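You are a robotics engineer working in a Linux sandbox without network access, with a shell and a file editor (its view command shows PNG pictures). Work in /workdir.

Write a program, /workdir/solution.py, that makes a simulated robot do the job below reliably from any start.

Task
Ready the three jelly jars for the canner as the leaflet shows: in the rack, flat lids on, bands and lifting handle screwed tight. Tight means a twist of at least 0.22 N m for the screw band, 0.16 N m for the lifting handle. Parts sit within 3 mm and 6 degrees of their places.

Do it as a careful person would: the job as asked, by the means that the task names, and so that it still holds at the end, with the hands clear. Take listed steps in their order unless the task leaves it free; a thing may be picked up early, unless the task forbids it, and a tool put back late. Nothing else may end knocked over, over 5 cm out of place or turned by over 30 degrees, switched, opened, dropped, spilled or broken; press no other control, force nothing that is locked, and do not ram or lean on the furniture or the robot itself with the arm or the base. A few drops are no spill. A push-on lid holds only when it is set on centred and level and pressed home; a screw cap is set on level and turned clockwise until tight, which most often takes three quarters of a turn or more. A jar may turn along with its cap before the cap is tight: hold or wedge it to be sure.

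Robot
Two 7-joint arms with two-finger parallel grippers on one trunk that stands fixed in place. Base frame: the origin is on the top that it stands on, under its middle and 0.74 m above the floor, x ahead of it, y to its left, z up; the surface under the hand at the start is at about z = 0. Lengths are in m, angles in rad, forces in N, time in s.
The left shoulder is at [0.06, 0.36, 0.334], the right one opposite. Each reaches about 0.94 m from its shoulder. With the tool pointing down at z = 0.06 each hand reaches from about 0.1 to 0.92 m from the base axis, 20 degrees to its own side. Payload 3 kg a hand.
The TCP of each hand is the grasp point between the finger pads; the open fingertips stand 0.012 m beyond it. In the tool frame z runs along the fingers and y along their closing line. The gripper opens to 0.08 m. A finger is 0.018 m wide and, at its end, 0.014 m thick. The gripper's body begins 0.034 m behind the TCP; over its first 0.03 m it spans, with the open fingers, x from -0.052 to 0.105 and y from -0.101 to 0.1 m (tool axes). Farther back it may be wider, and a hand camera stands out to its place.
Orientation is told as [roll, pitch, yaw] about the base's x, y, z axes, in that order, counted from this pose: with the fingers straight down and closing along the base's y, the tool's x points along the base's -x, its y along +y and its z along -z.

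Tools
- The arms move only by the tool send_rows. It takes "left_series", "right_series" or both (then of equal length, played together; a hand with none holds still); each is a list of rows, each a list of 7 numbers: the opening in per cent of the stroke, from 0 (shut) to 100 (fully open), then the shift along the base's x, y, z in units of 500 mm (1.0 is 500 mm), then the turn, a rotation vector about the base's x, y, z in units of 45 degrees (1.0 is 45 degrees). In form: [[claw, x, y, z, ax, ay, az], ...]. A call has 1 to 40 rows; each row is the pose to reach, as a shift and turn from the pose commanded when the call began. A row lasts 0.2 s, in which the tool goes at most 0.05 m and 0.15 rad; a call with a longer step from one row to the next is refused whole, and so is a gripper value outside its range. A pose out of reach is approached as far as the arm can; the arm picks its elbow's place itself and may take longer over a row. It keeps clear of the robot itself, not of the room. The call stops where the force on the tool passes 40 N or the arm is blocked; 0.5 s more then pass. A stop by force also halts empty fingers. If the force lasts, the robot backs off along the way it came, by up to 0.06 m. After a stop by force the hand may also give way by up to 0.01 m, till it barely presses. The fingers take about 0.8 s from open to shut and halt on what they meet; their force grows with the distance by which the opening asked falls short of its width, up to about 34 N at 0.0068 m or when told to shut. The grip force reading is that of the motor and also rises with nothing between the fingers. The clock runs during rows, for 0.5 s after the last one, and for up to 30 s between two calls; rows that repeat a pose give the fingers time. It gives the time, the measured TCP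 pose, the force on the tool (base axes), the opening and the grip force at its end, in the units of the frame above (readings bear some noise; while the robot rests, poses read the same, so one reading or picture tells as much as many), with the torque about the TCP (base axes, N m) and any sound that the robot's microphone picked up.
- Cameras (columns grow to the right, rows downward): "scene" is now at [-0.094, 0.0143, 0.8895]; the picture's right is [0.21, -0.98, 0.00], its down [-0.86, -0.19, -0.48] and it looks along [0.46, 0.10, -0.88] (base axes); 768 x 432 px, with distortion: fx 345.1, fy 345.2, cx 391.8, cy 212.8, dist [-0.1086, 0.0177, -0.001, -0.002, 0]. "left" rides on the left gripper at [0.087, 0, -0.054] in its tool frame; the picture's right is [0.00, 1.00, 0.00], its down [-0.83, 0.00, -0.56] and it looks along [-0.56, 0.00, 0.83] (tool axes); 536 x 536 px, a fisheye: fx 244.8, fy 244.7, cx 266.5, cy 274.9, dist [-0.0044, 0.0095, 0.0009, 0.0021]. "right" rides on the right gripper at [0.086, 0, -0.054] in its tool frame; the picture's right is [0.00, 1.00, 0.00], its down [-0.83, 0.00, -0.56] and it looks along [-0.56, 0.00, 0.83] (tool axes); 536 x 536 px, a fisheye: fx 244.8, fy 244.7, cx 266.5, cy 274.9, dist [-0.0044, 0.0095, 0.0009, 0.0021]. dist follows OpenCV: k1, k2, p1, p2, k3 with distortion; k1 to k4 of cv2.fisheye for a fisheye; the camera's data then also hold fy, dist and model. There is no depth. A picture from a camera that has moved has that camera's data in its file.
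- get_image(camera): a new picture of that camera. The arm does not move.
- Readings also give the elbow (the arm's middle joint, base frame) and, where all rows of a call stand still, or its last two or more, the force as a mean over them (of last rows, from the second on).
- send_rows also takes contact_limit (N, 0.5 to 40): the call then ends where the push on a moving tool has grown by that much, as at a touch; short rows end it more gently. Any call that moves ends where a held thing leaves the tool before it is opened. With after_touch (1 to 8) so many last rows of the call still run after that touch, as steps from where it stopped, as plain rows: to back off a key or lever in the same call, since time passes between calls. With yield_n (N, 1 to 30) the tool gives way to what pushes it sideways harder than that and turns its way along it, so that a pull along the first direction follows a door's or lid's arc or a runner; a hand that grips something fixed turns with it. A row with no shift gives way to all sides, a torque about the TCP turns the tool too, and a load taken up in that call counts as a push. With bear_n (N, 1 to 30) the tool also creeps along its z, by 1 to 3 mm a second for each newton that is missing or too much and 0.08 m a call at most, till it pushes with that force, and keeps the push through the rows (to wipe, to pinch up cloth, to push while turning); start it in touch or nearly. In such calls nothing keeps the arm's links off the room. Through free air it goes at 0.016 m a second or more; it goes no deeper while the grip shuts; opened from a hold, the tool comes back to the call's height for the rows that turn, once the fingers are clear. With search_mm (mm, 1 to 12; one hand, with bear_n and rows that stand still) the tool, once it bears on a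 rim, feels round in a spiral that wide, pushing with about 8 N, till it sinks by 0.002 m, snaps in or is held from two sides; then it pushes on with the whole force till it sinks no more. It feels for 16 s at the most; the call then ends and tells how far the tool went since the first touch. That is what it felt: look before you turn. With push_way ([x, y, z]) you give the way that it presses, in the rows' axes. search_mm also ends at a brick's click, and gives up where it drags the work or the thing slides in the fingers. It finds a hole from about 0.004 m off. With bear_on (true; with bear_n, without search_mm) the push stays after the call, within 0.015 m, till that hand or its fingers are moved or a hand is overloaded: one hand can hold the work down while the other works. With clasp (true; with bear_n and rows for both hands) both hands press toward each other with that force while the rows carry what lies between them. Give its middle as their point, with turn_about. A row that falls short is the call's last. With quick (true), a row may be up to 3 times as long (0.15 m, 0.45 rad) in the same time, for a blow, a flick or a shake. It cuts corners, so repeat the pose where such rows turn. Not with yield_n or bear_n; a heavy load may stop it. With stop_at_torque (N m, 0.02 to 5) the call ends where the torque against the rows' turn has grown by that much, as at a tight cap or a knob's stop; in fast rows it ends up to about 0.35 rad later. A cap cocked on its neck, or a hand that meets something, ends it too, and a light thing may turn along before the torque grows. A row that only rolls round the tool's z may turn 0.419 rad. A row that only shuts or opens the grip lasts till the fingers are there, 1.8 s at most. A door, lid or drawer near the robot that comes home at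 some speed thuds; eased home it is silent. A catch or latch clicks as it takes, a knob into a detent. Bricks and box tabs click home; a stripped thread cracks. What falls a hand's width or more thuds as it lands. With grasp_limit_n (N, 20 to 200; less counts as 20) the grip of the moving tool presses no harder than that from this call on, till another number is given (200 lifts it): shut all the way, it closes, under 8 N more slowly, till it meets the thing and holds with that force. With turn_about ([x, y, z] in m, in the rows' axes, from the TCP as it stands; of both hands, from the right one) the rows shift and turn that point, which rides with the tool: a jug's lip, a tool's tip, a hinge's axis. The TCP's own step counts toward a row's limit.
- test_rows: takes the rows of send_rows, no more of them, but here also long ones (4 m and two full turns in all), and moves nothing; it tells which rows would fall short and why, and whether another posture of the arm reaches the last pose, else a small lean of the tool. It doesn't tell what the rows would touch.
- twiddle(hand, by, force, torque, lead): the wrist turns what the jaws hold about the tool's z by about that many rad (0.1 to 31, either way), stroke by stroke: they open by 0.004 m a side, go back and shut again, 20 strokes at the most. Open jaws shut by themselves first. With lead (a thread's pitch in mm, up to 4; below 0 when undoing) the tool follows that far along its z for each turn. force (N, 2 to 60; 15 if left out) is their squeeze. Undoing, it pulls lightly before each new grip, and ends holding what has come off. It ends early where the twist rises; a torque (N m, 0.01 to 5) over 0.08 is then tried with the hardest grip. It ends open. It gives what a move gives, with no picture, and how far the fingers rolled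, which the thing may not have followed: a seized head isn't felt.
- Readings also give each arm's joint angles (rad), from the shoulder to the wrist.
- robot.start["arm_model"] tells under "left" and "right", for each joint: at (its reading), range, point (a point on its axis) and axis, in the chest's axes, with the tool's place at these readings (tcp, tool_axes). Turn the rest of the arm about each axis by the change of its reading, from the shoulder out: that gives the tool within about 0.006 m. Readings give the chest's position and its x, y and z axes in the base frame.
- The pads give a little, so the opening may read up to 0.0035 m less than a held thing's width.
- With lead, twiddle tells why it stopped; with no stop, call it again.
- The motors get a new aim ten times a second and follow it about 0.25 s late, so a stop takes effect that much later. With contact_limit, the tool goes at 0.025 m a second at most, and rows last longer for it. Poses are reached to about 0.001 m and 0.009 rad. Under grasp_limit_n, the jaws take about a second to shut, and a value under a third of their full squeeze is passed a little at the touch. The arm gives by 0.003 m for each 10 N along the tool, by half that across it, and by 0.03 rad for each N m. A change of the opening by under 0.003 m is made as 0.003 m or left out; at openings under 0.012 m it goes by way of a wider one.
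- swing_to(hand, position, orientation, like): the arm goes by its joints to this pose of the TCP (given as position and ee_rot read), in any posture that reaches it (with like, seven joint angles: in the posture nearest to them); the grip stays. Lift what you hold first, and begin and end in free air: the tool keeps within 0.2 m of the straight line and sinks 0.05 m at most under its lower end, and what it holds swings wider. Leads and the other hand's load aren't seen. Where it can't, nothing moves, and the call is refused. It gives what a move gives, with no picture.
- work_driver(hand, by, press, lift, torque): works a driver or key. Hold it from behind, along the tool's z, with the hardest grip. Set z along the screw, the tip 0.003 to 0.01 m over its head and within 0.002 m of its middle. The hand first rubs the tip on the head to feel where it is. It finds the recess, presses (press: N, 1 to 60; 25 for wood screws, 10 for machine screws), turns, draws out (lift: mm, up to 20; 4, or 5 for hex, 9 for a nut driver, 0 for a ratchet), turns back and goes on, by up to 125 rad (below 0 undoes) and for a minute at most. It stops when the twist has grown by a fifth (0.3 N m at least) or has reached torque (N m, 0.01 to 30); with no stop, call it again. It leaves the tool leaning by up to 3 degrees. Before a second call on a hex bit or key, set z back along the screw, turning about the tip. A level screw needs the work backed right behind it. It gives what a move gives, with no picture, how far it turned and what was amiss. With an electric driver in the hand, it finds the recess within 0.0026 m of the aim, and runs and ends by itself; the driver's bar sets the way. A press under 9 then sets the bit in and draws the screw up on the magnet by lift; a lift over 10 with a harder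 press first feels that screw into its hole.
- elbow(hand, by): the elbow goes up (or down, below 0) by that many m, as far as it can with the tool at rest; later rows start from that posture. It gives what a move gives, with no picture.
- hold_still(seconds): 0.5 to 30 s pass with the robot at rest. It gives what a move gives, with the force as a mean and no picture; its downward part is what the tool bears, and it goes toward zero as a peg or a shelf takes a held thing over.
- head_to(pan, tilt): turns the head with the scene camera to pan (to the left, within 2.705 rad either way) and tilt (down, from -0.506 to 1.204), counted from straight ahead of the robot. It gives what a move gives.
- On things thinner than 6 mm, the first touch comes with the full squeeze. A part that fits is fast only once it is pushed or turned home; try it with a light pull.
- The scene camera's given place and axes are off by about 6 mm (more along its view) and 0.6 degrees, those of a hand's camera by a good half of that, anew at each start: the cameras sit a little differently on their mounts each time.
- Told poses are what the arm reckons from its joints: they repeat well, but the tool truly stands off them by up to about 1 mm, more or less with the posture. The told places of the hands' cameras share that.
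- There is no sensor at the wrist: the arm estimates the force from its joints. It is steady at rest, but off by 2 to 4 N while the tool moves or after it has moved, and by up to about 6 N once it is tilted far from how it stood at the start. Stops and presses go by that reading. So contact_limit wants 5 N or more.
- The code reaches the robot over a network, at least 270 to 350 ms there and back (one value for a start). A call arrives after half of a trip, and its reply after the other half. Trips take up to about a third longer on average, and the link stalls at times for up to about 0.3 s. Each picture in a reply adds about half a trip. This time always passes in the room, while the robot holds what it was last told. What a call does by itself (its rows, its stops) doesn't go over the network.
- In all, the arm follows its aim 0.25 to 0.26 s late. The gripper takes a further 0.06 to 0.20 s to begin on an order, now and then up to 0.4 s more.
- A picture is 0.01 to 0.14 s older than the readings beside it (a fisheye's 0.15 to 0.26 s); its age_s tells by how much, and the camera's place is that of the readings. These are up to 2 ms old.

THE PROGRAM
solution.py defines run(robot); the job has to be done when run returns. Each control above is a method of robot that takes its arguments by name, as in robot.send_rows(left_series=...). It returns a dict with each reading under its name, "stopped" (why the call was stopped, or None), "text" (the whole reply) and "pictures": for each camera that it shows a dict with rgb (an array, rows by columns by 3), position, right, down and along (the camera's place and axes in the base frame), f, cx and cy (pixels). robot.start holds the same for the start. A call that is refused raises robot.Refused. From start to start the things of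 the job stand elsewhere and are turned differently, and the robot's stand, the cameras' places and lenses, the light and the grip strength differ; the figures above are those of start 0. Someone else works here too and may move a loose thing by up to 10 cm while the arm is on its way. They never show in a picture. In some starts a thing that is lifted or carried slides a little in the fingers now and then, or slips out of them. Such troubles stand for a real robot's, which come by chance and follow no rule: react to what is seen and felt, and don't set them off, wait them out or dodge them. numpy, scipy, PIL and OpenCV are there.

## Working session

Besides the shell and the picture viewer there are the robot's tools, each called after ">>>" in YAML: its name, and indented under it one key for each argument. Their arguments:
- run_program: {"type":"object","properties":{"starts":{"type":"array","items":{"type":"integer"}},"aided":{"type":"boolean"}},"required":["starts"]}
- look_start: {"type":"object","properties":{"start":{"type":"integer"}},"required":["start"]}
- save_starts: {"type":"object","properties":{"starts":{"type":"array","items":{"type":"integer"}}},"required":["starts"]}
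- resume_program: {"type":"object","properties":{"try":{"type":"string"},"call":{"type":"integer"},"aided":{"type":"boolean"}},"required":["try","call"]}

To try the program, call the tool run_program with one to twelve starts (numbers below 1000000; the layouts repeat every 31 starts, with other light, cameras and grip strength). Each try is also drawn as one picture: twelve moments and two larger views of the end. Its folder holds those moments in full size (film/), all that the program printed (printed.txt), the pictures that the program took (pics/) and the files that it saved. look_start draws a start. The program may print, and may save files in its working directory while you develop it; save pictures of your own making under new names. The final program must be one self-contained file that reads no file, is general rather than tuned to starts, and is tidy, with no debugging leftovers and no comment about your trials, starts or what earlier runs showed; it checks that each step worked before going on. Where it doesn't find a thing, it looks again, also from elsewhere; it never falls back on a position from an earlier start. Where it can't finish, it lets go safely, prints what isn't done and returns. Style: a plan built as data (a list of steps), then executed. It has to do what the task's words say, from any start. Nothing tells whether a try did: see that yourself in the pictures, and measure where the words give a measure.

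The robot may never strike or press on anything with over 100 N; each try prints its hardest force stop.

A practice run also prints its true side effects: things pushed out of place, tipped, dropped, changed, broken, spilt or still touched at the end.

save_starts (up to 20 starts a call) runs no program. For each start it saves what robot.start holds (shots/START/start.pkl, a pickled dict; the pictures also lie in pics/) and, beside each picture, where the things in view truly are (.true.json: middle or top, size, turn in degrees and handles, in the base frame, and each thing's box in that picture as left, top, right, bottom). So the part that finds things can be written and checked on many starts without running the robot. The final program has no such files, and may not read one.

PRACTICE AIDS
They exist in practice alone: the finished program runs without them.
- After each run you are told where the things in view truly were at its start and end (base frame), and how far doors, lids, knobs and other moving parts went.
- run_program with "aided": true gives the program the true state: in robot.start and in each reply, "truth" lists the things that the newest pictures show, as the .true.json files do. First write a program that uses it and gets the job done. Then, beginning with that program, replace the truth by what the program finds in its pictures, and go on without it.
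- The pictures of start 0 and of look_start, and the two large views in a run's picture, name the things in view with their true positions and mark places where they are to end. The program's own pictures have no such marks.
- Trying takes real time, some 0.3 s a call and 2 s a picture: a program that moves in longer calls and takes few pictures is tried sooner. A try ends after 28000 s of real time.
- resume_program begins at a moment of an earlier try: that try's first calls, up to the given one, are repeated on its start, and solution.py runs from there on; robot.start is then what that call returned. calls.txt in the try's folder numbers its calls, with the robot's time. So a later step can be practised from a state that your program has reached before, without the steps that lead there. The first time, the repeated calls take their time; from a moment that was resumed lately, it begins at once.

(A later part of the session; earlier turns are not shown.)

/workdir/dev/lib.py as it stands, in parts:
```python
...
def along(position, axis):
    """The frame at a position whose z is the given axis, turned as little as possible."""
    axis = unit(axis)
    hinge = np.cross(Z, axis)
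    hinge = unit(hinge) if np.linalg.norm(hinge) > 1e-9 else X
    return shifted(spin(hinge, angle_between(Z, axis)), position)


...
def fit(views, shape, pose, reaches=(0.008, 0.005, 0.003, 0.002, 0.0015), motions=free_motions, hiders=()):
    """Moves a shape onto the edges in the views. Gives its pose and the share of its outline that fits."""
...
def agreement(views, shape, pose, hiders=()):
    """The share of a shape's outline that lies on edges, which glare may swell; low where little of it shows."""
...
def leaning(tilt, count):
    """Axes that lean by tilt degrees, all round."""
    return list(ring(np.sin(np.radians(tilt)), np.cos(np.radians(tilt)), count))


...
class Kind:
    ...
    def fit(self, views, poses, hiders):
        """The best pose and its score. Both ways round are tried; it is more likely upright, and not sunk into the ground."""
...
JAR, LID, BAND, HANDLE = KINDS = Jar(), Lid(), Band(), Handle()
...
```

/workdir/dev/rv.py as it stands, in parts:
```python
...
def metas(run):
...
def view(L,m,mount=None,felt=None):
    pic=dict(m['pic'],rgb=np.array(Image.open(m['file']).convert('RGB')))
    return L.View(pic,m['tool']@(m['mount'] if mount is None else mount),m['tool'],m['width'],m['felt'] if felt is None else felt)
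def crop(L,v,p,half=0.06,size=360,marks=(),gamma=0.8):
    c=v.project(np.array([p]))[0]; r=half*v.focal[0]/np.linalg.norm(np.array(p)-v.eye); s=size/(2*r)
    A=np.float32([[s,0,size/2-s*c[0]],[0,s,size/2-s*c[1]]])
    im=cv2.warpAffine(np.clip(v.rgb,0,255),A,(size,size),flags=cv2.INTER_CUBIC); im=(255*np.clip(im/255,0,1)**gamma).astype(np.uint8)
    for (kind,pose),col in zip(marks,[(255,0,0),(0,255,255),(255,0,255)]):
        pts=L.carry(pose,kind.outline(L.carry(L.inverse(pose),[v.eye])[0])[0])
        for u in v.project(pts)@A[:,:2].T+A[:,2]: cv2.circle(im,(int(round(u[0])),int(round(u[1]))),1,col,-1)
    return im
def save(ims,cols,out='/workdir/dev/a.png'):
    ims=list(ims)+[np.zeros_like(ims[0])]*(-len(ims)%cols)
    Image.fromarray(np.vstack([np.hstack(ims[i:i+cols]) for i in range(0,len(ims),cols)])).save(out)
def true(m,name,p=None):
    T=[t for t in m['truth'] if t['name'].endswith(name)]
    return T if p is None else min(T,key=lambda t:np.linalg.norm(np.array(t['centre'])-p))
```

>>> run_program:
  starts: [112,68,70,74,83,84,85,87,88,89]
  aided: true

```text
start 112: the program ran to its end; ended at 504 s after 234 calls; force stops 1, the hardest at 40 N; side effects: none; picture: runs/033_start112/film.png
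truly, at the start (base frame, m): canning rack middle [0.352, 0.19, 0.013], turned -90.0 degrees; currant jelly jar middle [0.225, 0.467, 0.037], turned -25.0 degrees; flat lid middle [0.274, 0.013, 0.029], turned -101.0 degrees; currant jelly jar middle [0.329, 0.39, 0.043], turned -90.0 degrees; flat lid middle [0.36, -0.004, 0.029], turned -101.0 degrees; currant jelly jar middle [0.42, 0.317, 0.037], turned -167.0 degrees; flat lid middle [0.446, -0.021, 0.029], turned -101.0 degrees; lifting handle middle [0.43, 0.412, 0.023], turned 31.0 degrees; screw band middle [0.208, -0.079, 0.017], turned 39.0 degrees; screw band middle [0.346, -0.114, 0.02], turned -105.0 degrees; screw band middle [0.43, -0.105, 0.02], turned -101.0 degrees; canning leaflet middle [0.64, 0.195, 0.133], turned -88.0 degrees; yellow t-shirt middle [0.537, -0.285, 0.006], its own corners (two of the hem, then the upper outer ends) [[0.371, -0.409, 0.002], [0.703, -0.409, 0.002], [0.605, -0.306, 0.005], [0.468, -0.301, 0.005]], the middle of its top edge [0.537, -0.385, 0.006], 51% lying open; jar board middle [0.362, 0.39, 0.02], turned -90.0 degrees; lid board middle [0.352, -0.046, 0.014], turned -101.0 degrees
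truly, at the end (base frame, m): canning rack middle [0.352, 0.19, 0.013], turned -90.0 degrees; currant jelly jar middle [0.225, 0.467, 0.037], turned -25.0 degrees; flat lid middle [0.274, 0.013, 0.029], turned -101.0 degrees; currant jelly jar middle [0.329, 0.39, 0.043], turned -90.0 degrees; flat lid middle [0.606, -0.135, 0.002], turned 86.0 degrees; currant jelly jar middle [0.42, 0.317, 0.037], turned -167.0 degrees; flat lid middle [0.446, -0.021, 0.029], turned -101.0 degrees; lifting handle middle [0.43, 0.412, 0.023], turned 31.0 degrees; screw band middle [0.208, -0.079, 0.017], turned 39.0 degrees; screw band middle [0.37, 0.681, 0.008], turned 100.0 degrees; screw band middle [0.43, -0.105, 0.02], turned -101.0 degrees; jar board middle [0.362, 0.39, 0.02], turned -90.0 degrees; yellow t-shirt middle [0.537, -0.285, 0.006], its own corners (two of the hem, then the upper outer ends) [[0.371, -0.409, 0.002], [0.703, -0.409, 0.002], [0.605, -0.306, 0.005], [0.468, -0.301, 0.005]], the middle of its top edge [0.537, -0.385, 0.006], 51% lying open
lid true [0.545, -0.124, 0.002] 180 believed [ 0.5455 -0.1246  0.0025] 180
drag True
  due [ 0.6083 -0.1414  0.0025]
lid true [0.605, -0.14, 0.002] 180 believed [ 0.6055 -0.1403  0.0025] 180
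TROUBLE lid the fingers did not close on the lid
band true [0.544, -0.089, 0.008] 180 believed [ 0.5452 -0.0891  0.0075] 180
drag True
  due [ 0.5127 -0.1454  0.0075]
band true [0.514, -0.104, 0.008] 180 believed [ 0.5145 -0.1045  0.0075] 180
band true [0.37, 0.682, 0.008] 0 believed [0.3699 0.6821 0.0075] 0

start 68: the program ran to its end; ended at 1136 s after 543 calls; force stops 0; side effects: none; picture: runs/033_start68/film.png
truly, at the start (base frame, m): canning rack middle [0.352, 0.19, 0.013], turned -90.0 degrees; currant jelly jar middle [0.215, 0.465, 0.031], turned -151.0 degrees; flat lid middle [0.265, -0.008, 0.029], turned -92.0 degrees; currant jelly jar middle [0.329, 0.411, 0.043], turned 38.0 degrees; flat lid middle [0.353, -0.011, 0.029], turned -92.0 degrees; currant jelly jar middle [0.465, 0.336, 0.038], turned -151.0 degrees; flat lid middle [0.441, -0.014, 0.029], turned -92.0 degrees; lifting handle middle [0.499, 0.515, 0.012], turned 93.0 degrees; screw band middle [0.24, -0.14, 0.016], turned 56.0 degrees; screw band middle [0.35, -0.097, 0.02], turned -92.0 degrees; screw band middle [0.481, -0.139, 0.015], turned 148.0 degrees; canning leaflet middle [0.632, 0.19, 0.133], turned -90.0 degrees; jar board middle [0.358, 0.396, 0.02], turned -85.0 degrees; yellow t-shirt middle [0.537, -0.285, 0.006], its own corners (two of the hem, then the upper outer ends) [[0.371, -0.409, 0.002], [0.703, -0.409, 0.002], [0.605, -0.306, 0.005], [0.468, -0.301, 0.005]], the middle of its top edge [0.537, -0.385, 0.006], 51% lying open
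truly, at the end (base frame, m): canning rack middle [0.365, 0.209, 0.013], turned -89.0 degrees; currant jelly jar middle [0.34, 0.164, 0.034], turned 94.0 degrees; flat lid middle [0.416, 0.21, 0.065], turned -70.0 degrees; currant jelly jar middle [0.416, 0.211, 0.034], turned -168.0 degrees; flat lid middle [0.34, 0.164, 0.065], turned 171.0 degrees; currant jelly jar middle [0.338, 0.253, 0.034], turned -141.0 degrees; flat lid middle [0.338, 0.253, 0.065], turned -82.0 degrees; lifting handle middle [0.365, 0.209, 0.072], turned 66.0 degrees; screw band middle [0.34, 0.164, 0.062], turned -171.0 degrees; screw band middle [0.416, 0.211, 0.062], turned 172.0 degrees; screw band middle [0.338, 0.253, 0.062], turned 83.0 degrees; jar board middle [0.358, 0.396, 0.02], turned -85.0 degrees; yellow t-shirt middle [0.537, -0.285, 0.006], its own corners (two of the hem, then the upper outer ends) [[0.371, -0.409, 0.002], [0.703, -0.409, 0.002], [0.605, -0.306, 0.005], [0.468, -0.301, 0.005]], the middle of its top edge [0.537, -0.385, 0.006], 51% lying open
Trying again: the jar is no longer between the fingers
Trying again: the lid is no longer between the fingers
Trying again: the lid is no longer between the fingers
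The jars are ready for the canner.

start 70: the program ran to its end; ended at 989 s after 480 calls; force stops 0; side effects: none; picture: runs/033_start70/film.png
truly, at the start (base frame, m): canning rack middle [0.352, 0.19, 0.013], turned -90.0 degrees; currant jelly jar middle [0.224, 0.47, 0.031], turned 111.0 degrees; flat lid middle [0.28, 0.005, 0.029], turned -94.0 degrees; currant jelly jar middle [0.329, 0.39, 0.043], turned -90.0 degrees; flat lid middle [0.368, -0.001, 0.029], turned -94.0 degrees; currant jelly jar middle [0.414, 0.39, 0.043], turned -90.0 degrees; flat lid middle [0.456, -0.007, 0.029], turned -94.0 degrees; lifting handle middle [0.451, 0.446, 0.019], turned -125.0 degrees; screw band middle [0.234, -0.109, 0.016], turned -136.0 degrees; screw band middle [0.362, -0.087, 0.02], turned -94.0 degrees; screw band middle [0.457, -0.144, 0.017], turned -119.0 degrees; canning leaflet middle [0.635, 0.235, 0.133], turned -88.0 degrees; yellow t-shirt middle [0.537, -0.285, 0.006], its own corners (two of the hem, then the upper outer ends) [[0.371, -0.409, 0.002], [0.703, -0.409, 0.002], [0.605, -0.306, 0.005], [0.468, -0.301, 0.005]], the middle of its top edge [0.537, -0.385, 0.006], 51% lying open; jar board middle [0.362, 0.39, 0.02], turned -90.0 degrees; lid board middle [0.365, -0.044, 0.014], turned -94.0 degrees
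truly, at the end (base frame, m): canning rack middle [0.361, 0.203, 0.013], turned -92.0 degrees; currant jelly jar middle [0.333, 0.16, 0.034], turned -18.0 degrees; flat lid middle [0.338, 0.25, 0.065], turned -109.0 degrees; currant jelly jar middle [0.413, 0.202, 0.034], turned -156.0 degrees; flat lid middle [0.413, 0.201, 0.065], turned -97.0 degrees; currant jelly jar middle [0.337, 0.25, 0.034], turned 18.0 degrees; flat lid middle [0.333, 0.159, 0.065], turned -119.0 degrees; lifting handle middle [0.361, 0.203, 0.072], turned -77.0 degrees; screw band middle [0.337, 0.25, 0.062], turned -104.0 degrees; screw band middle [0.413, 0.202, 0.062], turned 159.0 degrees; screw band middle [0.333, 0.16, 0.062], turned -130.0 degrees; jar board middle [0.362, 0.389, 0.02], turned -90.0 degrees; yellow t-shirt middle [0.537, -0.285, 0.006], its own corners (two of the hem, then the upper outer ends) [[0.371, -0.409, 0.002], [0.703, -0.409, 0.002], [0.605, -0.306, 0.005], [0.468, -0.301, 0.005]], the middle of its top edge [0.537, -0.385, 0.006], 51% lying open
Trying again: the jar is not where it was seen
The jars are ready for the canner.

start 74: the program ran to its end; ended at 917 s after 437 calls; force stops 0; side effects: none; picture: runs/033_start74/film.png
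truly, at the start (base frame, m): canning rack middle [0.352, -0.11, 0.013], turned -90.0 degrees; currant jelly jar middle [0.171, 0.112, 0.031], turned -75.0 degrees; flat lid middle [0.287, -0.316, 0.029], turned -95.0 degrees; currant jelly jar middle [0.498, 0.162, 0.037], turned 21.0 degrees; flat lid middle [0.375, -0.323, 0.029], turned -95.0 degrees; currant jelly jar middle [0.414, 0.09, 0.043], turned -90.0 degrees; flat lid middle [0.463, -0.331, 0.029], turned -95.0 degrees; lifting handle middle [0.216, 0.031, 0.019], turned 164.0 degrees; screw band middle [0.281, -0.44, 0.02], turned 74.0 degrees; screw band middle [0.368, -0.409, 0.02], turned -95.0 degrees; screw band middle [0.451, -0.438, 0.02], turned -41.0 degrees; canning leaflet middle [0.632, -0.11, 0.133], turned -90.0 degrees; lid board middle [0.371, -0.366, 0.014], turned -95.0 degrees; jar board middle [0.362, 0.09, 0.02], turned -90.0 degrees; yellow t-shirt middle [0.537, -0.585, 0.006], its own corners (two of the hem, then the upper outer ends) [[0.371, -0.709, 0.002], [0.703, -0.709, 0.002], [0.605, -0.606, 0.005], [0.468, -0.601, 0.005]], the middle of its top edge [0.537, -0.685, 0.006], 51% lying open
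truly, at the end (base frame, m): canning rack middle [0.36, -0.118, 0.013], turned -89.0 degrees; currant jelly jar middle [0.333, -0.073, 0.034], turned -144.0 degrees; flat lid middle [0.333, -0.074, 0.065], turned -120.0 degrees; currant jelly jar middle [0.335, -0.163, 0.034], turned -13.0 degrees; flat lid middle [0.413, -0.117, 0.065], turned -132.0 degrees; currant jelly jar middle [0.413, -0.117, 0.034], turned -22.0 degrees; flat lid middle [0.335, -0.162, 0.065], turned -137.0 degrees; lifting handle middle [0.36, -0.118, 0.072], turned -118.0 degrees; screw band middle [0.333, -0.073, 0.062], turned -105.0 degrees; screw band middle [0.413, -0.117, 0.062], turned 172.0 degrees; screw band middle [0.335, -0.163, 0.062], turned -129.0 degrees; yellow t-shirt middle [0.537, -0.585, 0.006], its own corners (two of the hem, then the upper outer ends) [[0.371, -0.709, 0.002], [0.703, -0.709, 0.002], [0.605, -0.606, 0.005], [0.468, -0.601, 0.005]], the middle of its top edge [0.537, -0.685, 0.006], 51% lying open; jar board middle [0.368, 0.089, 0.02], turned -90.0 degrees; lid board middle [0.371, -0.366, 0.014], turned -95.0 degrees
Trying again: the jar is not where it was seen
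The jars are ready for the canner.

start 83: the program ran to its end; ended at 846 s after 379 calls; force stops 0; side effects: none; picture: runs/033_start83/film.png
truly, at the start (base frame, m): canning rack middle [0.352, -0.06, 0.013], turned -90.0 degrees; currant jelly jar middle [0.253, 0.172, 0.043], turned 171.0 degrees; flat lid middle [0.264, -0.252, 0.029], turned -90.0 degrees; currant jelly jar middle [0.51, 0.212, 0.037], turned -83.0 degrees; flat lid middle [0.352, -0.252, 0.029], turned -90.0 degrees; currant jelly jar middle [0.338, 0.162, 0.043], turned -145.0 degrees; flat lid middle [0.44, -0.252, 0.029], turned -90.0 degrees; lifting handle middle [0.409, 0.086, 0.018], turned -74.0 degrees; screw band middle [0.266, -0.375, 0.02], turned -29.0 degrees; screw band middle [0.362, -0.387, 0.017], turned 178.0 degrees; screw band middle [0.485, -0.345, 0.019], turned -91.0 degrees; canning leaflet middle [0.64, -0.088, 0.133], turned -89.0 degrees; lid board middle [0.352, -0.295, 0.014], turned -90.0 degrees; yellow t-shirt middle [0.537, -0.535, 0.006], its own corners (two of the hem, then the upper outer ends) [[0.371, -0.659, 0.002], [0.703, -0.659, 0.002], [0.605, -0.556, 0.005], [0.468, -0.551, 0.005]], the middle of its top edge [0.537, -0.635, 0.006], 51% lying open; jar board middle [0.362, 0.14, 0.02], turned -90.0 degrees
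truly, at the end (base frame, m): canning rack middle [0.357, -0.063, 0.013], turned -93.0 degrees; currant jelly jar middle [0.41, -0.065, 0.034], turned 77.0 degrees; flat lid middle [0.329, -0.108, 0.065], turned -77.0 degrees; currant jelly jar middle [0.329, -0.107, 0.034], turned -172.0 degrees; flat lid middle [0.41, -0.066, 0.065], turned -108.0 degrees; currant jelly jar middle [0.332, -0.016, 0.034], turned 146.0 degrees; flat lid middle [0.332, -0.016, 0.065], turned -165.0 degrees; lifting handle middle [0.409, 0.086, 0.018], turned -74.0 degrees; screw band middle [0.41, -0.065, 0.062], turned -116.0 degrees; screw band middle [0.362, -0.387, 0.017], turned 178.0 degrees; screw band middle [0.332, -0.016, 0.062], turned -30.0 degrees; yellow t-shirt middle [0.537, -0.535, 0.006], its own corners (two of the hem, then the upper outer ends) [[0.371, -0.659, 0.002], [0.703, -0.659, 0.002], [0.605, -0.556, 0.005], [0.468, -0.551, 0.005]], the middle of its top edge [0.537, -0.635, 0.006], 51% lying open; jar board middle [0.362, 0.14, 0.02], turned -90.0 degrees; lid board middle [0.352, -0.295, 0.014], turned -90.0 degrees
Trying again: the jar is no longer between the fingers
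Trying again: no band shows on the table
Trying again: no band shows on the table
Trying again: no band shows on the table
Trying again: no band shows on the table
Trying again: no band shows on the table
Trying again: no band shows on the table
Trying again: no band shows on the table
Not done: screw band onto jar 3; screw band of jar 3 tight; lifting handle onto the stud; lifting handle tight

start 84: the program ran to its end; ended at 690 s after 315 calls; force stops 0; side effects: none; picture: runs/033_start84/film.png
truly, at the start (base frame, m): canning rack middle [0.352, -0.11, 0.013], turned -90.0 degrees; currant jelly jar middle [0.239, 0.116, 0.043], turned 169.0 degrees; flat lid middle [0.293, -0.295, 0.029], turned -94.0 degrees; currant jelly jar middle [0.335, 0.11, 0.043], turned -84.0 degrees; flat lid middle [0.38, -0.301, 0.029], turned -94.0 degrees; currant jelly jar middle [0.428, 0.105, 0.043], turned -2.0 degrees; flat lid middle [0.468, -0.306, 0.029], turned -94.0 degrees; lifting handle middle [0.581, 0.16, 0.012], turned -178.0 degrees; screw band middle [0.261, -0.421, 0.016], turned -146.0 degrees; screw band middle [0.367, -0.409, 0.02], turned 33.0 degrees; screw band middle [0.482, -0.4, 0.02], turned 3.0 degrees; canning leaflet middle [0.64, -0.126, 0.133], turned -88.0 degrees; yellow t-shirt middle [0.537, -0.585, 0.006], its own corners (two of the hem, then the upper outer ends) [[0.371, -0.709, 0.002], [0.703, -0.709, 0.002], [0.605, -0.606, 0.005], [0.468, -0.601, 0.005]], the middle of its top edge [0.537, -0.685, 0.006], 51% lying open; lid board middle [0.378, -0.344, 0.014], turned -94.0 degrees; jar board middle [0.362, 0.09, 0.02], turned -90.0 degrees
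truly, at the end (base frame, m): canning rack middle [0.354, -0.109, 0.013], turned -90.0 degrees; currant jelly jar middle [0.328, -0.155, 0.034], turned -146.0 degrees; flat lid middle [0.328, -0.063, 0.065], turned -79.0 degrees; currant jelly jar middle [0.407, -0.109, 0.034], turned 94.0 degrees; flat lid middle [0.407, -0.109, 0.065], turned -138.0 degrees; currant jelly jar middle [0.328, -0.063, 0.034], turned -16.0 degrees; flat lid middle [0.328, -0.155, 0.065], turned -109.0 degrees; lifting handle middle [0.581, 0.16, 0.012], turned -178.0 degrees; screw band middle [0.186, -0.434, 0.008], turned -158.0 degrees; screw band middle [0.407, -0.109, 0.062], turned -34.0 degrees; screw band middle [0.328, -0.063, 0.062], turned -19.0 degrees; jar board middle [0.362, 0.09, 0.02], turned -90.0 degrees; yellow t-shirt middle [0.537, -0.585, 0.006], its own corners (two of the hem, then the upper outer ends) [[0.371, -0.709, 0.002], [0.703, -0.709, 0.002], [0.605, -0.606, 0.005], [0.468, -0.601, 0.005]], the middle of its top edge [0.537, -0.685, 0.006], 51% lying open; lid board middle [0.378, -0.344, 0.014], turned -94.0 degrees
Trying again: the right arm has no clear way
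Trying again: the band is not where it was seen
Trying again: there is no room to grasp a band
Trying again: there is no room to grasp a band
Trying again: there is no room to grasp a band
Trying again: there is no room to grasp a band
Trying again: there is no room to grasp a band
Trying again: there is no room to grasp a band
Not done: screw band onto jar 3; screw band of jar 3 tight; lifting handle onto the stud; lifting handle tight

start 85: the program ran to its end; ended at 575 s after 268 calls; force stops 0; side effects: none; picture: runs/033_start85/film.png
truly, at the start (base frame, m): canning rack middle [0.352, -0.01, 0.013], turned -90.0 degrees; currant jelly jar middle [0.245, 0.179, 0.043], turned -89.0 degrees; flat lid middle [0.258, -0.207, 0.029], turned -92.0 degrees; currant jelly jar middle [0.33, 0.181, 0.043], turned -89.0 degrees; flat lid middle [0.346, -0.211, 0.029], turned -92.0 degrees; currant jelly jar middle [0.415, 0.183, 0.043], turned -89.0 degrees; flat lid middle [0.434, -0.215, 0.029], turned -92.0 degrees; lifting handle middle [0.499, 0.243, 0.019], turned 54.0 degrees; screw band middle [0.238, -0.276, 0.02], turned 173.0 degrees; screw band middle [0.341, -0.334, 0.02], turned -65.0 degrees; screw band middle [0.484, -0.313, 0.016], turned 2.0 degrees; yellow t-shirt middle [0.537, -0.485, 0.006], its own corners (two of the hem, then the upper outer ends) [[0.371, -0.609, 0.002], [0.703, -0.609, 0.002], [0.605, -0.506, 0.005], [0.468, -0.501, 0.005]], the middle of its top edge [0.537, -0.585, 0.006], 51% lying open; canning leaflet middle [0.636, -0.013, 0.133], turned -89.0 degrees; lid board middle [0.344, -0.254, 0.014], turned -92.0 degrees
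truly, at the end (base frame, m): canning rack middle [0.352, -0.01, 0.013], turned -90.0 degrees; currant jelly jar middle [0.44, 0.049, 0.026], turned 12.0 degrees; flat lid middle [0.327, 0.034, 0.065], turned -137.0 degrees; currant jelly jar middle [0.404, -0.011, 0.034], turned -104.0 degrees; flat lid middle [0.405, -0.011, 0.065], turned -62.0 degrees; currant jelly jar middle [0.327, 0.034, 0.034], turned -89.0 degrees; flat lid middle [0.451, 0.217, 0.014], turned 46.0 degrees; lifting handle middle [0.499, 0.243, 0.019], turned 54.0 degrees; screw band middle [0.238, -0.276, 0.02], turned 173.0 degrees; screw band middle [0.341, -0.334, 0.02], turned -65.0 degrees; screw band middle [0.484, -0.313, 0.016], turned 2.0 degrees; yellow t-shirt middle [0.537, -0.485, 0.006], its own corners (two of the hem, then the upper outer ends) [[0.371, -0.609, 0.002], [0.703, -0.609, 0.002], [0.605, -0.506, 0.005], [0.468, -0.501, 0.005]], the middle of its top edge [0.537, -0.585, 0.006], 51% lying open; jar board middle [0.363, 0.182, 0.02], turned -89.0 degrees
Trying again: the lid is no longer between the fingers
Trying again: the place for the lid does not show
Trying again: no jar shows on the table
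Trying again: no jar shows on the table
Trying again: the fingers did not close on the jar
Trying again: the right hand did not get where it was sent (stopped in row 6 (right hand): the force on the tool changed by as much as was asked; the commanded pose now lies on the row's line, as far along as the tool got)
Trying again: the jar is no longer between the fingers
Not done: jar 3 into the rack; flat lid onto jar 3; screw band onto jar 1; screw band of jar 1 tight; screw band onto jar 2; screw band of jar 2 tight; screw band onto jar 3; screw band of jar 3 tight; lifting handle onto the stud; lifting handle tight

start 87: the program ran to its end; ended at 962 s after 469 calls; force stops 0; side effects: none; picture: runs/033_start87/film.png
truly, at the start (base frame, m): canning rack middle [0.352, 0.19, 0.013], turned -90.0 degrees; currant jelly jar middle [0.192, 0.482, 0.031], turned -78.0 degrees; flat lid middle [0.249, 0.006, 0.029], turned -86.0 degrees; currant jelly jar middle [0.339, 0.41, 0.043], turned -91.0 degrees; flat lid middle [0.337, 0.011, 0.029], turned -86.0 degrees; currant jelly jar middle [0.433, 0.439, 0.043], turned -5.0 degrees; flat lid middle [0.425, 0.017, 0.029], turned -86.0 degrees; lifting handle middle [0.51, 0.455, 0.019], turned 30.0 degrees; screw band middle [0.222, -0.075, 0.02], turned 38.0 degrees; screw band middle [0.342, -0.074, 0.02], turned -86.0 degrees; screw band middle [0.481, -0.112, 0.014], turned 19.0 degrees; canning leaflet middle [0.638, 0.204, 0.133], turned -91.0 degrees; yellow t-shirt middle [0.537, -0.285, 0.006], its own corners (two of the hem, then the upper outer ends) [[0.371, -0.409, 0.002], [0.703, -0.409, 0.002], [0.605, -0.306, 0.005], [0.468, -0.301, 0.005]], the middle of its top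 edge [0.537, -0.385, 0.006], 51% lying open; jar board middle [0.372, 0.409, 0.02], turned -91.0 degrees; lid board middle [0.339, -0.031, 0.014], turned -86.0 degrees
truly, at the end (base frame, m): canning rack middle [0.358, 0.204, 0.013], turned -90.0 degrees; currant jelly jar middle [0.332, 0.159, 0.034], turned 134.0 degrees; flat lid middle [0.332, 0.159, 0.065], turned -94.0 degrees; currant jelly jar middle [0.41, 0.204, 0.034], turned 63.0 degrees; flat lid middle [0.33, 0.249, 0.065], turned -100.0 degrees; currant jelly jar middle [0.331, 0.249, 0.034], turned -32.0 degrees; flat lid middle [0.41, 0.205, 0.065], turned -113.0 degrees; lifting handle middle [0.358, 0.204, 0.072], turned -58.0 degrees; screw band middle [0.331, 0.249, 0.062], turned -137.0 degrees; screw band middle [0.41, 0.204, 0.062], turned 147.0 degrees; screw band middle [0.332, 0.159, 0.062], turned -63.0 degrees; jar board middle [0.372, 0.409, 0.02], turned -91.0 degrees; yellow t-shirt middle [0.537, -0.285, 0.006], its own corners (two of the hem, then the upper outer ends) [[0.371, -0.409, 0.002], [0.703, -0.409, 0.002], [0.605, -0.306, 0.005], [0.468, -0.301, 0.005]], the middle of its top edge [0.537, -0.385, 0.006], 51% lying open
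The jars are ready for the canner.

start 88: the program ran to its end; ended at 1048 s after 471 calls; force stops 0; side effects: none; picture: runs/033_start88/film.png
truly, at the start (base frame, m): canning rack middle [0.352, -0.11, 0.013], turned -90.0 degrees; currant jelly jar middle [0.188, 0.117, 0.031], turned 141.0 degrees; flat lid middle [0.279, -0.3, 0.029], turned -97.0 degrees; currant jelly jar middle [0.282, 0.064, 0.043], turned 122.0 degrees; flat lid middle [0.367, -0.311, 0.029], turned -97.0 degrees; currant jelly jar middle [0.417, 0.059, 0.043], turned 90.0 degrees; flat lid middle [0.454, -0.321, 0.029], turned -97.0 degrees; lifting handle middle [0.378, 0.133, 0.019], turned 135.0 degrees; screw band middle [0.236, -0.385, 0.02], turned -69.0 degrees; screw band middle [0.357, -0.396, 0.02], turned -97.0 degrees; screw band middle [0.468, -0.43, 0.02], turned -131.0 degrees; canning leaflet middle [0.632, -0.11, 0.133], turned -90.0 degrees; yellow t-shirt middle [0.537, -0.585, 0.006], its own corners (two of the hem, then the upper outer ends) [[0.371, -0.709, 0.002], [0.703, -0.709, 0.002], [0.605, -0.606, 0.005], [0.468, -0.601, 0.005]], the middle of its top edge [0.537, -0.685, 0.006], 51% lying open; lid board middle [0.362, -0.353, 0.014], turned -97.0 degrees; jar board middle [0.366, 0.089, 0.02], turned -93.0 degrees
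truly, at the end (base frame, m): canning rack middle [0.361, -0.121, 0.013], turned -94.0 degrees; currant jelly jar middle [0.333, -0.164, 0.034], turned 90.0 degrees; flat lid middle [0.338, -0.074, 0.065], turned 122.0 degrees; currant jelly jar middle [0.338, -0.074, 0.034], turned -7.0 degrees; flat lid middle [0.413, -0.124, 0.065], turned -98.0 degrees; currant jelly jar middle [0.413, -0.124, 0.034], turned 41.0 degrees; flat lid middle [0.333, -0.164, 0.065], turned -143.0 degrees; lifting handle middle [0.361, -0.121, 0.072], turned -90.0 degrees; screw band middle [0.333, -0.164, 0.062], turned 84.0 degrees; screw band middle [0.413, -0.124, 0.062], turned -137.0 degrees; screw band middle [0.338, -0.074, 0.062], turned 106.0 degrees; yellow t-shirt middle [0.537, -0.585, 0.006], its own corners (two of the hem, then the upper outer ends) [[0.371, -0.709, 0.002], [0.703, -0.709, 0.002], [0.605, -0.606, 0.005], [0.468, -0.601, 0.005]], the middle of its top edge [0.537, -0.685, 0.006], 51% lying open; jar board middle [0.366, 0.089, 0.02], turned -93.0 degrees; lid board middle [0.362, -0.353, 0.014], turned -97.0 degrees
The jars are ready for the canner.

start 89: the program ran to its end; ended at 1054 s after 506 calls; force stops 0; side effects: none; picture: runs/033_start89/film.png
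truly, at the start (base frame, m): canning rack middle [0.352, 0.19, 0.013], turned -90.0 degrees; currant jelly jar middle [0.218, 0.505, 0.026], turned 0.0 degrees; flat lid middle [0.259, 0.002, 0.029], turned -88.0 degrees; currant jelly jar middle [0.307, 0.503, 0.026], turned 8.0 degrees; flat lid middle [0.347, 0.005, 0.029], turned -88.0 degrees; currant jelly jar middle [0.414, 0.39, 0.043], turned -90.0 degrees; flat lid middle [0.435, 0.009, 0.029], turned -88.0 degrees; lifting handle middle [0.315, 0.353, 0.021], turned -155.0 degrees; screw band middle [0.216, -0.128, 0.014], turned 125.0 degrees; screw band middle [0.32, -0.134, 0.016], turned 157.0 degrees; screw band middle [0.492, -0.096, 0.015], turned 179.0 degrees; canning leaflet middle [0.631, 0.281, 0.133], turned -91.0 degrees; yellow t-shirt middle [0.537, -0.285, 0.006], its own corners (two of the hem, then the upper outer ends) [[0.371, -0.409, 0.002], [0.703, -0.409, 0.002], [0.605, -0.306, 0.005], [0.468, -0.301, 0.005]], the middle of its top edge [0.537, -0.385, 0.006], 51% lying open; jar board middle [0.362, 0.39, 0.02], turned -90.0 degrees; lid board middle [0.349, -0.037, 0.014], turned -88.0 degrees
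truly, at the end (base frame, m): canning rack middle [0.364, 0.205, 0.013], turned -90.0 degrees; currant jelly jar middle [0.338, 0.161, 0.034], turned 25.0 degrees; flat lid middle [0.338, 0.161, 0.065], turned -110.0 degrees; currant jelly jar middle [0.337, 0.25, 0.034], turned 91.0 degrees; flat lid middle [0.416, 0.206, 0.065], turned -102.0 degrees; currant jelly jar middle [0.415, 0.206, 0.034], turned -134.0 degrees; flat lid middle [0.337, 0.251, 0.065], turned -102.0 degrees; lifting handle middle [0.364, 0.205, 0.072], turned -43.0 degrees; screw band middle [0.337, 0.25, 0.062], turned -95.0 degrees; screw band middle [0.338, 0.161, 0.062], turned -132.0 degrees; screw band middle [0.415, 0.206, 0.062], turned 112.0 degrees; jar board middle [0.362, 0.39, 0.02], turned -90.0 degrees; canning leaflet middle [0.631, 0.281, 0.133], turned -91.0 degrees; yellow t-shirt middle [0.537, -0.285, 0.006], its own corners (two of the hem, then the upper outer ends) [[0.371, -0.409, 0.002], [0.703, -0.409, 0.002], [0.605, -0.306, 0.005], [0.468, -0.301, 0.005]], the middle of its top edge [0.537, -0.385, 0.006], 51% lying open
Trying again: the jar does not sit in its place
The jars are ready for the canner.
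```

```bash
cd /workdir; grep -n "STEP\|TROUBLE\|found band" runs/033_start83/log.txt | cut -c1-150 | sed -n 1,90p
```

```text
77:   found band [0.4502 0.0757 0.028 ] tilt 16 0.23 apart 1.000
78:   found band [0.4406 0.1154 0.027 ] tilt 22 0.21 apart 1.000
79:   found band [0.3727 0.0973 0.0202] tilt 22 0.18 apart 1.000
108:   found band [ 0.4857 -0.3458  0.016 ] tilt 22 0.80 apart 1.000
110:   found band [ 0.263  -0.3758  0.0149] tilt 2 0.77 apart 0.225
112:   found band [ 0.3609 -0.3875  0.0139] tilt 22 0.52 apart 0.097
113:   found band [ 0.2719 -0.368   0.0551] tilt 15 0.35 apart 0.037
114:   found band [ 0.357  -0.3782  0.045 ] tilt 30 0.33 apart 0.096
115:   found band [ 0.3152 -0.361   0.0664] tilt 9 0.27 apart 0.070
124:STEP jar 1 into the rack
144:TROUBLE the jar is no longer between the fingers 
173:   found band [0.4403 0.1159 0.0227] tilt 14 0.21 apart 0.464
174:   found band [0.4494 0.0819 0.0218] tilt 13 0.17 apart 0.429
179:STEP jar 1 into the rack
225:STEP jar 2 into the rack
274:STEP jar 3 into the rack
330:STEP flat lid onto jar 1
373:STEP flat lid onto jar 2
418:STEP flat lid onto jar 3
462:STEP screw band onto jar 1
505:STEP screw band of jar 1 tight
559:STEP screw band onto jar 2
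608:STEP screw band of jar 2 tight
657:STEP screw band onto jar 3
701:   found band [ 0.3305 -0.016   0.0635] tilt 3 0.80 apart 0.002
702:   found band [ 0.4091 -0.0654  0.0638] tilt 4 0.77 apart 0.006
703:   found band [0.3084 0.0251 0.0698] tilt 29 0.28 apart 0.047
704:   found band [0.4482 0.0759 0.026 ] tilt 17 0.23 apart 0.145
705:   found band [0.4351 0.1146 0.0305] tilt 26 0.22 apart 0.169
740:   found band [ 0.3312 -0.0144  0.0607] tilt 1 0.92 apart 0.002
741:   found band [ 0.4095 -0.0646  0.0614] tilt 1 0.76 apart 0.005
742:   found band [ 0.3613 -0.3882  0.0149] tilt 21 0.53 apart 0.336
743:   found band [ 0.3253 -0.0598  0.0622] tilt 14 0.36 apart 0.045
744:   found band [0.3732 0.0042 0.067 ] tilt 19 0.30 apart 0.046
745:   found band [ 0.3764 -0.3919  0.0441] tilt 26 0.24 apart 0.335
754:TROUBLE no band shows on the table 
755:STEP screw band onto jar 3
800:   found band [0.3097 0.012  0.0549] tilt 5 0.32 apart 0.036
801:   found band [0.4454 0.0772 0.0194] tilt 5 0.22 apart 0.147
802:   found band [0.4416 0.1161 0.026 ] tilt 21 0.21 apart 0.175
837:   found band [ 0.3311 -0.0134  0.0603] tilt 2 0.86 apart 0.003
838:   found band [ 0.4095 -0.0648  0.0616] tilt 1 0.75 apart 0.006
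839:   found band [ 0.3613 -0.3881  0.0149] tilt 21 0.49 apart 0.336
840:   found band [ 0.3587 -0.382   0.0341] tilt 27 0.34 apart 0.328
841:   found band [ 0.4168 -0.051   0.0192] tilt 7 0.33 apart 0.044
842:   found band [0.3728 0.0035 0.0648] tilt 8 0.29 apart 0.045
852:TROUBLE no band shows on the table 
853:STEP screw band onto jar 3
901:   found band [ 0.4086 -0.0662  0.0631] tilt 3 0.71 apart 0.007
902:   found band [0.4416 0.0101 0.0777] tilt 1 0.38 apart 0.078
903:   found band [0.3103 0.0085 0.0483] tilt 4 0.31 apart 0.035
904:   found band [ 0.4735 -0.0113  0.0523] tilt 18 0.25 apart 0.080
905:   found band [0.4453 0.0817 0.0239] tilt 15 0.21 apart 0.150
906:   found band [0.4368 0.1134 0.0188] tilt 10 0.20 apart 0.171
942:   found band [ 0.3317 -0.012   0.0596] tilt 3 0.85 apart 0.004
943:   found band [ 0.41   -0.0644  0.0612] tilt 1 0.74 apart 0.005
944:   found band [ 0.3613 -0.3882  0.0142] tilt 21 0.53 apart 0.336
945:   found band [ 0.3601 -0.3847  0.0267] tilt 26 0.37 apart 0.331
946:   found band [ 0.3291 -0.0389  0.0393] tilt 22 0.37 apart 0.033
947:   found band [ 0.3249 -0.065   0.0713] tilt 4 0.34 apart 0.051
957:TROUBLE no band shows on the table 
958:STEP screw band onto jar 3
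1027:   found band [ 0.3312 -0.0182  0.0679] tilt 1 0.88 apart 0.007
1028:   found band [ 0.3315 -0.008   0.0551] tilt 6 0.83 apart 0.010
1029:   found band [ 0.4099 -0.0627  0.0589] tilt 3 0.80 apart 0.005
1030:   found band [ 0.3613 -0.3883  0.014 ] tilt 20 0.52 apart 0.336
1031:   found band [0.3363 0.0197 0.0666] tilt 17 0.36 apart 0.035
1032:   found band [ 0.3598 -0.3828  0.0335] tilt 26 0.34 apart 0.329
1040:TROUBLE no band shows on the table 
1041:STEP screw band onto jar 3
1086:   found band [ 0.4084 -0.0656  0.0632] tilt 2 0.69 apart 0.007
1087:   found band [0.4557 0.0777 0.0093] tilt 25 0.20 apart 0.154
1088:   found band [0.441  0.1149 0.0227] tilt 20 0.18 apart 0.174
1116:   found band [ 0.4105 -0.0646  0.0615] tilt 3 0.76 apart 0.005
1117:   found band [ 0.3313 -0.0152  0.0634] tilt 2 0.74 apart 0.002
1118:   found band [ 0.3611 -0.3874  0.0157] tilt 22 0.54 apart 0.335
1119:   found band [ 0.3872 -0.3942  0.0645] tilt 38 0.20 apart 0.336
1129:TROUBLE no band shows on the table 
1130:STEP screw band onto jar 3
1175:   found band [ 0.4086 -0.0662  0.063 ] tilt 2 0.70 apart 0.007
1176:   found band [0.4403 0.1168 0.0264] tilt 12 0.21 apart 0.174
1177:   found band [0.4499 0.0777 0.014 ] tilt 22 0.19 apart 0.151
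1205:   found band [ 0.411  -0.0643  0.0607] tilt 5 0.72 apart 0.005
1206:   found band [ 0.3314 -0.0147  0.0624] tilt 2 0.69 apart 0.001
1207:   found band [ 0.3616 -0.3889  0.0125] tilt 22 0.47 apart 0.337
1208:   found band [ 0.358  -0.382   0.0364] tilt 26 0.34 apart 0.328
1218:TROUBLE no band shows on the table 
1219:STEP screw band onto jar 3
1259:   found band [0.4417 0.1169 0.0267] tilt 20 0.22 apart 0.175
1260:   found band [0.454  0.0745 0.0212] tilt 19 0.21 apart 0.147
```

```bash
cd /workdir; grep -n "STEP\|TROUBLE\|PLAN" runs/033_start84/log.txt | cut -c1-150; echo; grep -n "STEP\|TROUBLE\|PLAN" runs/033_start85/log.txt | cut -c1-150; echo; grep -n "STEP\|TROUBLE\|TRUE" runs/033_start112/log.txt | cut -c1-150
```

```text
121:STEP jar 1 into the rack
122:PLAN jar [0.3353 0.1104 0.043 ] tilt 0 0
169:STEP jar 2 into the rack
170:PLAN jar [0.4287 0.1057 0.043 ] tilt 0 1
217:STEP jar 3 into the rack
218:PLAN jar [0.2384 0.1165 0.043 ] tilt 0 2
263:STEP flat lid onto jar 1
264:PLAN lid [ 0.3798 -0.3036  0.0295] tilt 0 0
314:STEP flat lid onto jar 2
315:PLAN lid [ 0.2917 -0.2985  0.0295] tilt 0 1
360:STEP flat lid onto jar 3
361:PLAN lid [ 0.4681 -0.3087  0.0295] tilt 0 2
405:STEP screw band onto jar 1
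406:PLAN band [ 0.3666 -0.4122  0.0195] tilt 0 0
429:TROUBLE the right arm has no clear way 
469:STEP screw band onto jar 1
470:PLAN band [ 0.3677 -0.4106  0.0195] tilt 0 0
511:STEP screw band of jar 1 tight
556:STEP screw band onto jar 2
557:PLAN band [ 0.4821 -0.4024  0.0195] tilt 0 1
600:STEP screw band of jar 2 tight
648:STEP screw band onto jar 3
649:PLAN band [ 0.2616 -0.4238  0.0186] tilt 22 2
661:TROUBLE the band is not where it was seen 
690:STEP screw band onto jar 3
691:PLAN band [ 0.1853 -0.4371  0.0075] tilt 0 2
692:PLAN band [ 0.1853 -0.4371  0.0075] tilt 0 None
693:TROUBLE there is no room to grasp a band 
723:STEP screw band onto jar 3
724:PLAN band [ 0.1858 -0.4369  0.0075] tilt 0 2
725:PLAN band [ 0.1858 -0.4369  0.0075] tilt 0 None
726:TROUBLE there is no room to grasp a band 
757:STEP screw band onto jar 3
758:PLAN band [ 0.1852 -0.4366  0.0075] tilt 0 2
759:PLAN band [ 0.1852 -0.4366  0.0075] tilt 0 None
760:TROUBLE there is no room to grasp a band 
790:STEP screw band onto jar 3
791:PLAN band [ 0.1855 -0.4368  0.0075] tilt 0 2
792:PLAN band [ 0.1855 -0.4368  0.0075] tilt 0 None
793:TROUBLE there is no room to grasp a band 
824:STEP screw band onto jar 3
825:PLAN band [ 0.1852 -0.4366  0.0075] tilt 0 2
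826:PLAN band [ 0.1852 -0.4366  0.0075] tilt 0 None
827:TROUBLE there is no room to grasp a band 
854:STEP screw band onto jar 3
855:PLAN band [ 0.1855 -0.437   0.0075] tilt 0 2
856:PLAN band [ 0.1855 -0.437   0.0075] tilt 0 None
857:TROUBLE there is no room to grasp a band 

123:STEP jar 1 into the rack
124:PLAN jar [0.3294 0.1816 0.043 ] tilt 0 0
173:STEP jar 2 into the rack
174:PLAN jar [0.4145 0.184  0.043 ] tilt 0 1
218:STEP jar 3 into the rack
219:PLAN jar [0.2445 0.1787 0.043 ] tilt 0 2
259:STEP flat lid onto jar 1
260:PLAN lid [ 0.3458 -0.2103  0.0295] tilt 0 0
306:STEP flat lid onto jar 2
307:PLAN lid [ 0.2579 -0.2069  0.0295] tilt 0 1
349:STEP flat lid onto jar 3
350:PLAN lid [ 0.4338 -0.2135  0.0295] tilt 0 2
381:TROUBLE the lid is no longer between the fingers 
430:STEP flat lid onto jar 3
431:PLAN lid [ 0.3259 -0.0567  0.0646] tilt 8 2
478:TROUBLE the place for the lid does not show 
567:STEP jar 3 into the rack
665:TROUBLE no jar shows on the table 
666:STEP jar 3 into the rack
767:TROUBLE no jar shows on the table 
768:STEP jar 3 into the rack
866:PLAN jar [0.5069 0.4075 0.0308] tilt 167 2
867:PLAN jar [0.5069 0.4075 0.0308] tilt 167 None
908:TROUBLE the fingers did not close on the jar 
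936:TROUBLE the right hand did not get where it was sent (stopped in row 6 (right hand): the force on the tool changed by as much as was asked; the co
947:TROUBLE the jar is no longer between the fingers 

128:STEP flip lid
192:STEP look lid
231:TRUE [0.545, -0.124, 0.002] 180 believed [ 0.5455 -0.1246  0.0025] 180.0
232:STEP drag lid
277:TRUE [0.605, -0.14, 0.002] 180 believed [ 0.6055 -0.1403  0.0025] 180.0
278:STEP back lid
302:TROUBLE Traceback (most recent call last):
318:STEP flip band
383:STEP look band
423:TRUE [0.544, -0.089, 0.008] 180 believed [ 0.5452 -0.0891  0.0075] 180.0
424:STEP drag band
474:TRUE [0.514, -0.104, 0.008] 180 believed [ 0.5145 -0.1045  0.0075] 180.0
475:STEP back band
569:TRUE [0.37, 0.682, 0.008] 0 believed [0.3699 0.6821 0.0075] 0.0002
570:STEP again band
```

```bash
cd /workdir; cat > /tmp/v8.py <<'E'
import sys; sys.path.insert(0,'/workdir/dev')
import lib as L, rv, numpy as np
L.log=lambda *a:None
M=rv.metas('033_start83'); ns=sorted(M); print(ns[:16])
t=rv.true(M[ns[13]],'band',np.array([.362,-.387,.017])); print(t)
V=[rv.view(L,M[n]) for n in ns[11:14]]
pose,s=L.BAND.fit(V,[L.along(np.array(t['centre']),a) for a in [L.Z]+L.leaning(20,6)],[]); print(pose[:3,3],pose[:3,2],s)
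ims=[rv.crop(L,v,t['centre'],0.05,400) for v in V]+[rv.crop(L,v,t['centre'],0.05,400,[(L.BAND,pose)]) for v in V]
print([L.agreement([v],L.BAND,pose) for v in V])
rv.save(ims,3)
E
python3 /tmp/v8.py
```

```text
[7, 9, 11, 13, 16, 18, 20, 25, 27, 29, 31, 33, 35, 37, 41, 48]
{'name': 'screw band', 'centre': [0.362, -0.387, 0.017], 'size': [0.056, 0.056, 0.015], 'yaw': 178.0, 'tilt': 22, 'foot_top_z': [0.0, 0.035]}
[ 0.3609 -0.3875  0.0139] [-0.0148 -0.3723  0.928 ] 0.5215563758612004
[np.float64(0.7109950661648659), np.float64(0.33112492812137223), np.float64(0.522549133297363)]
```

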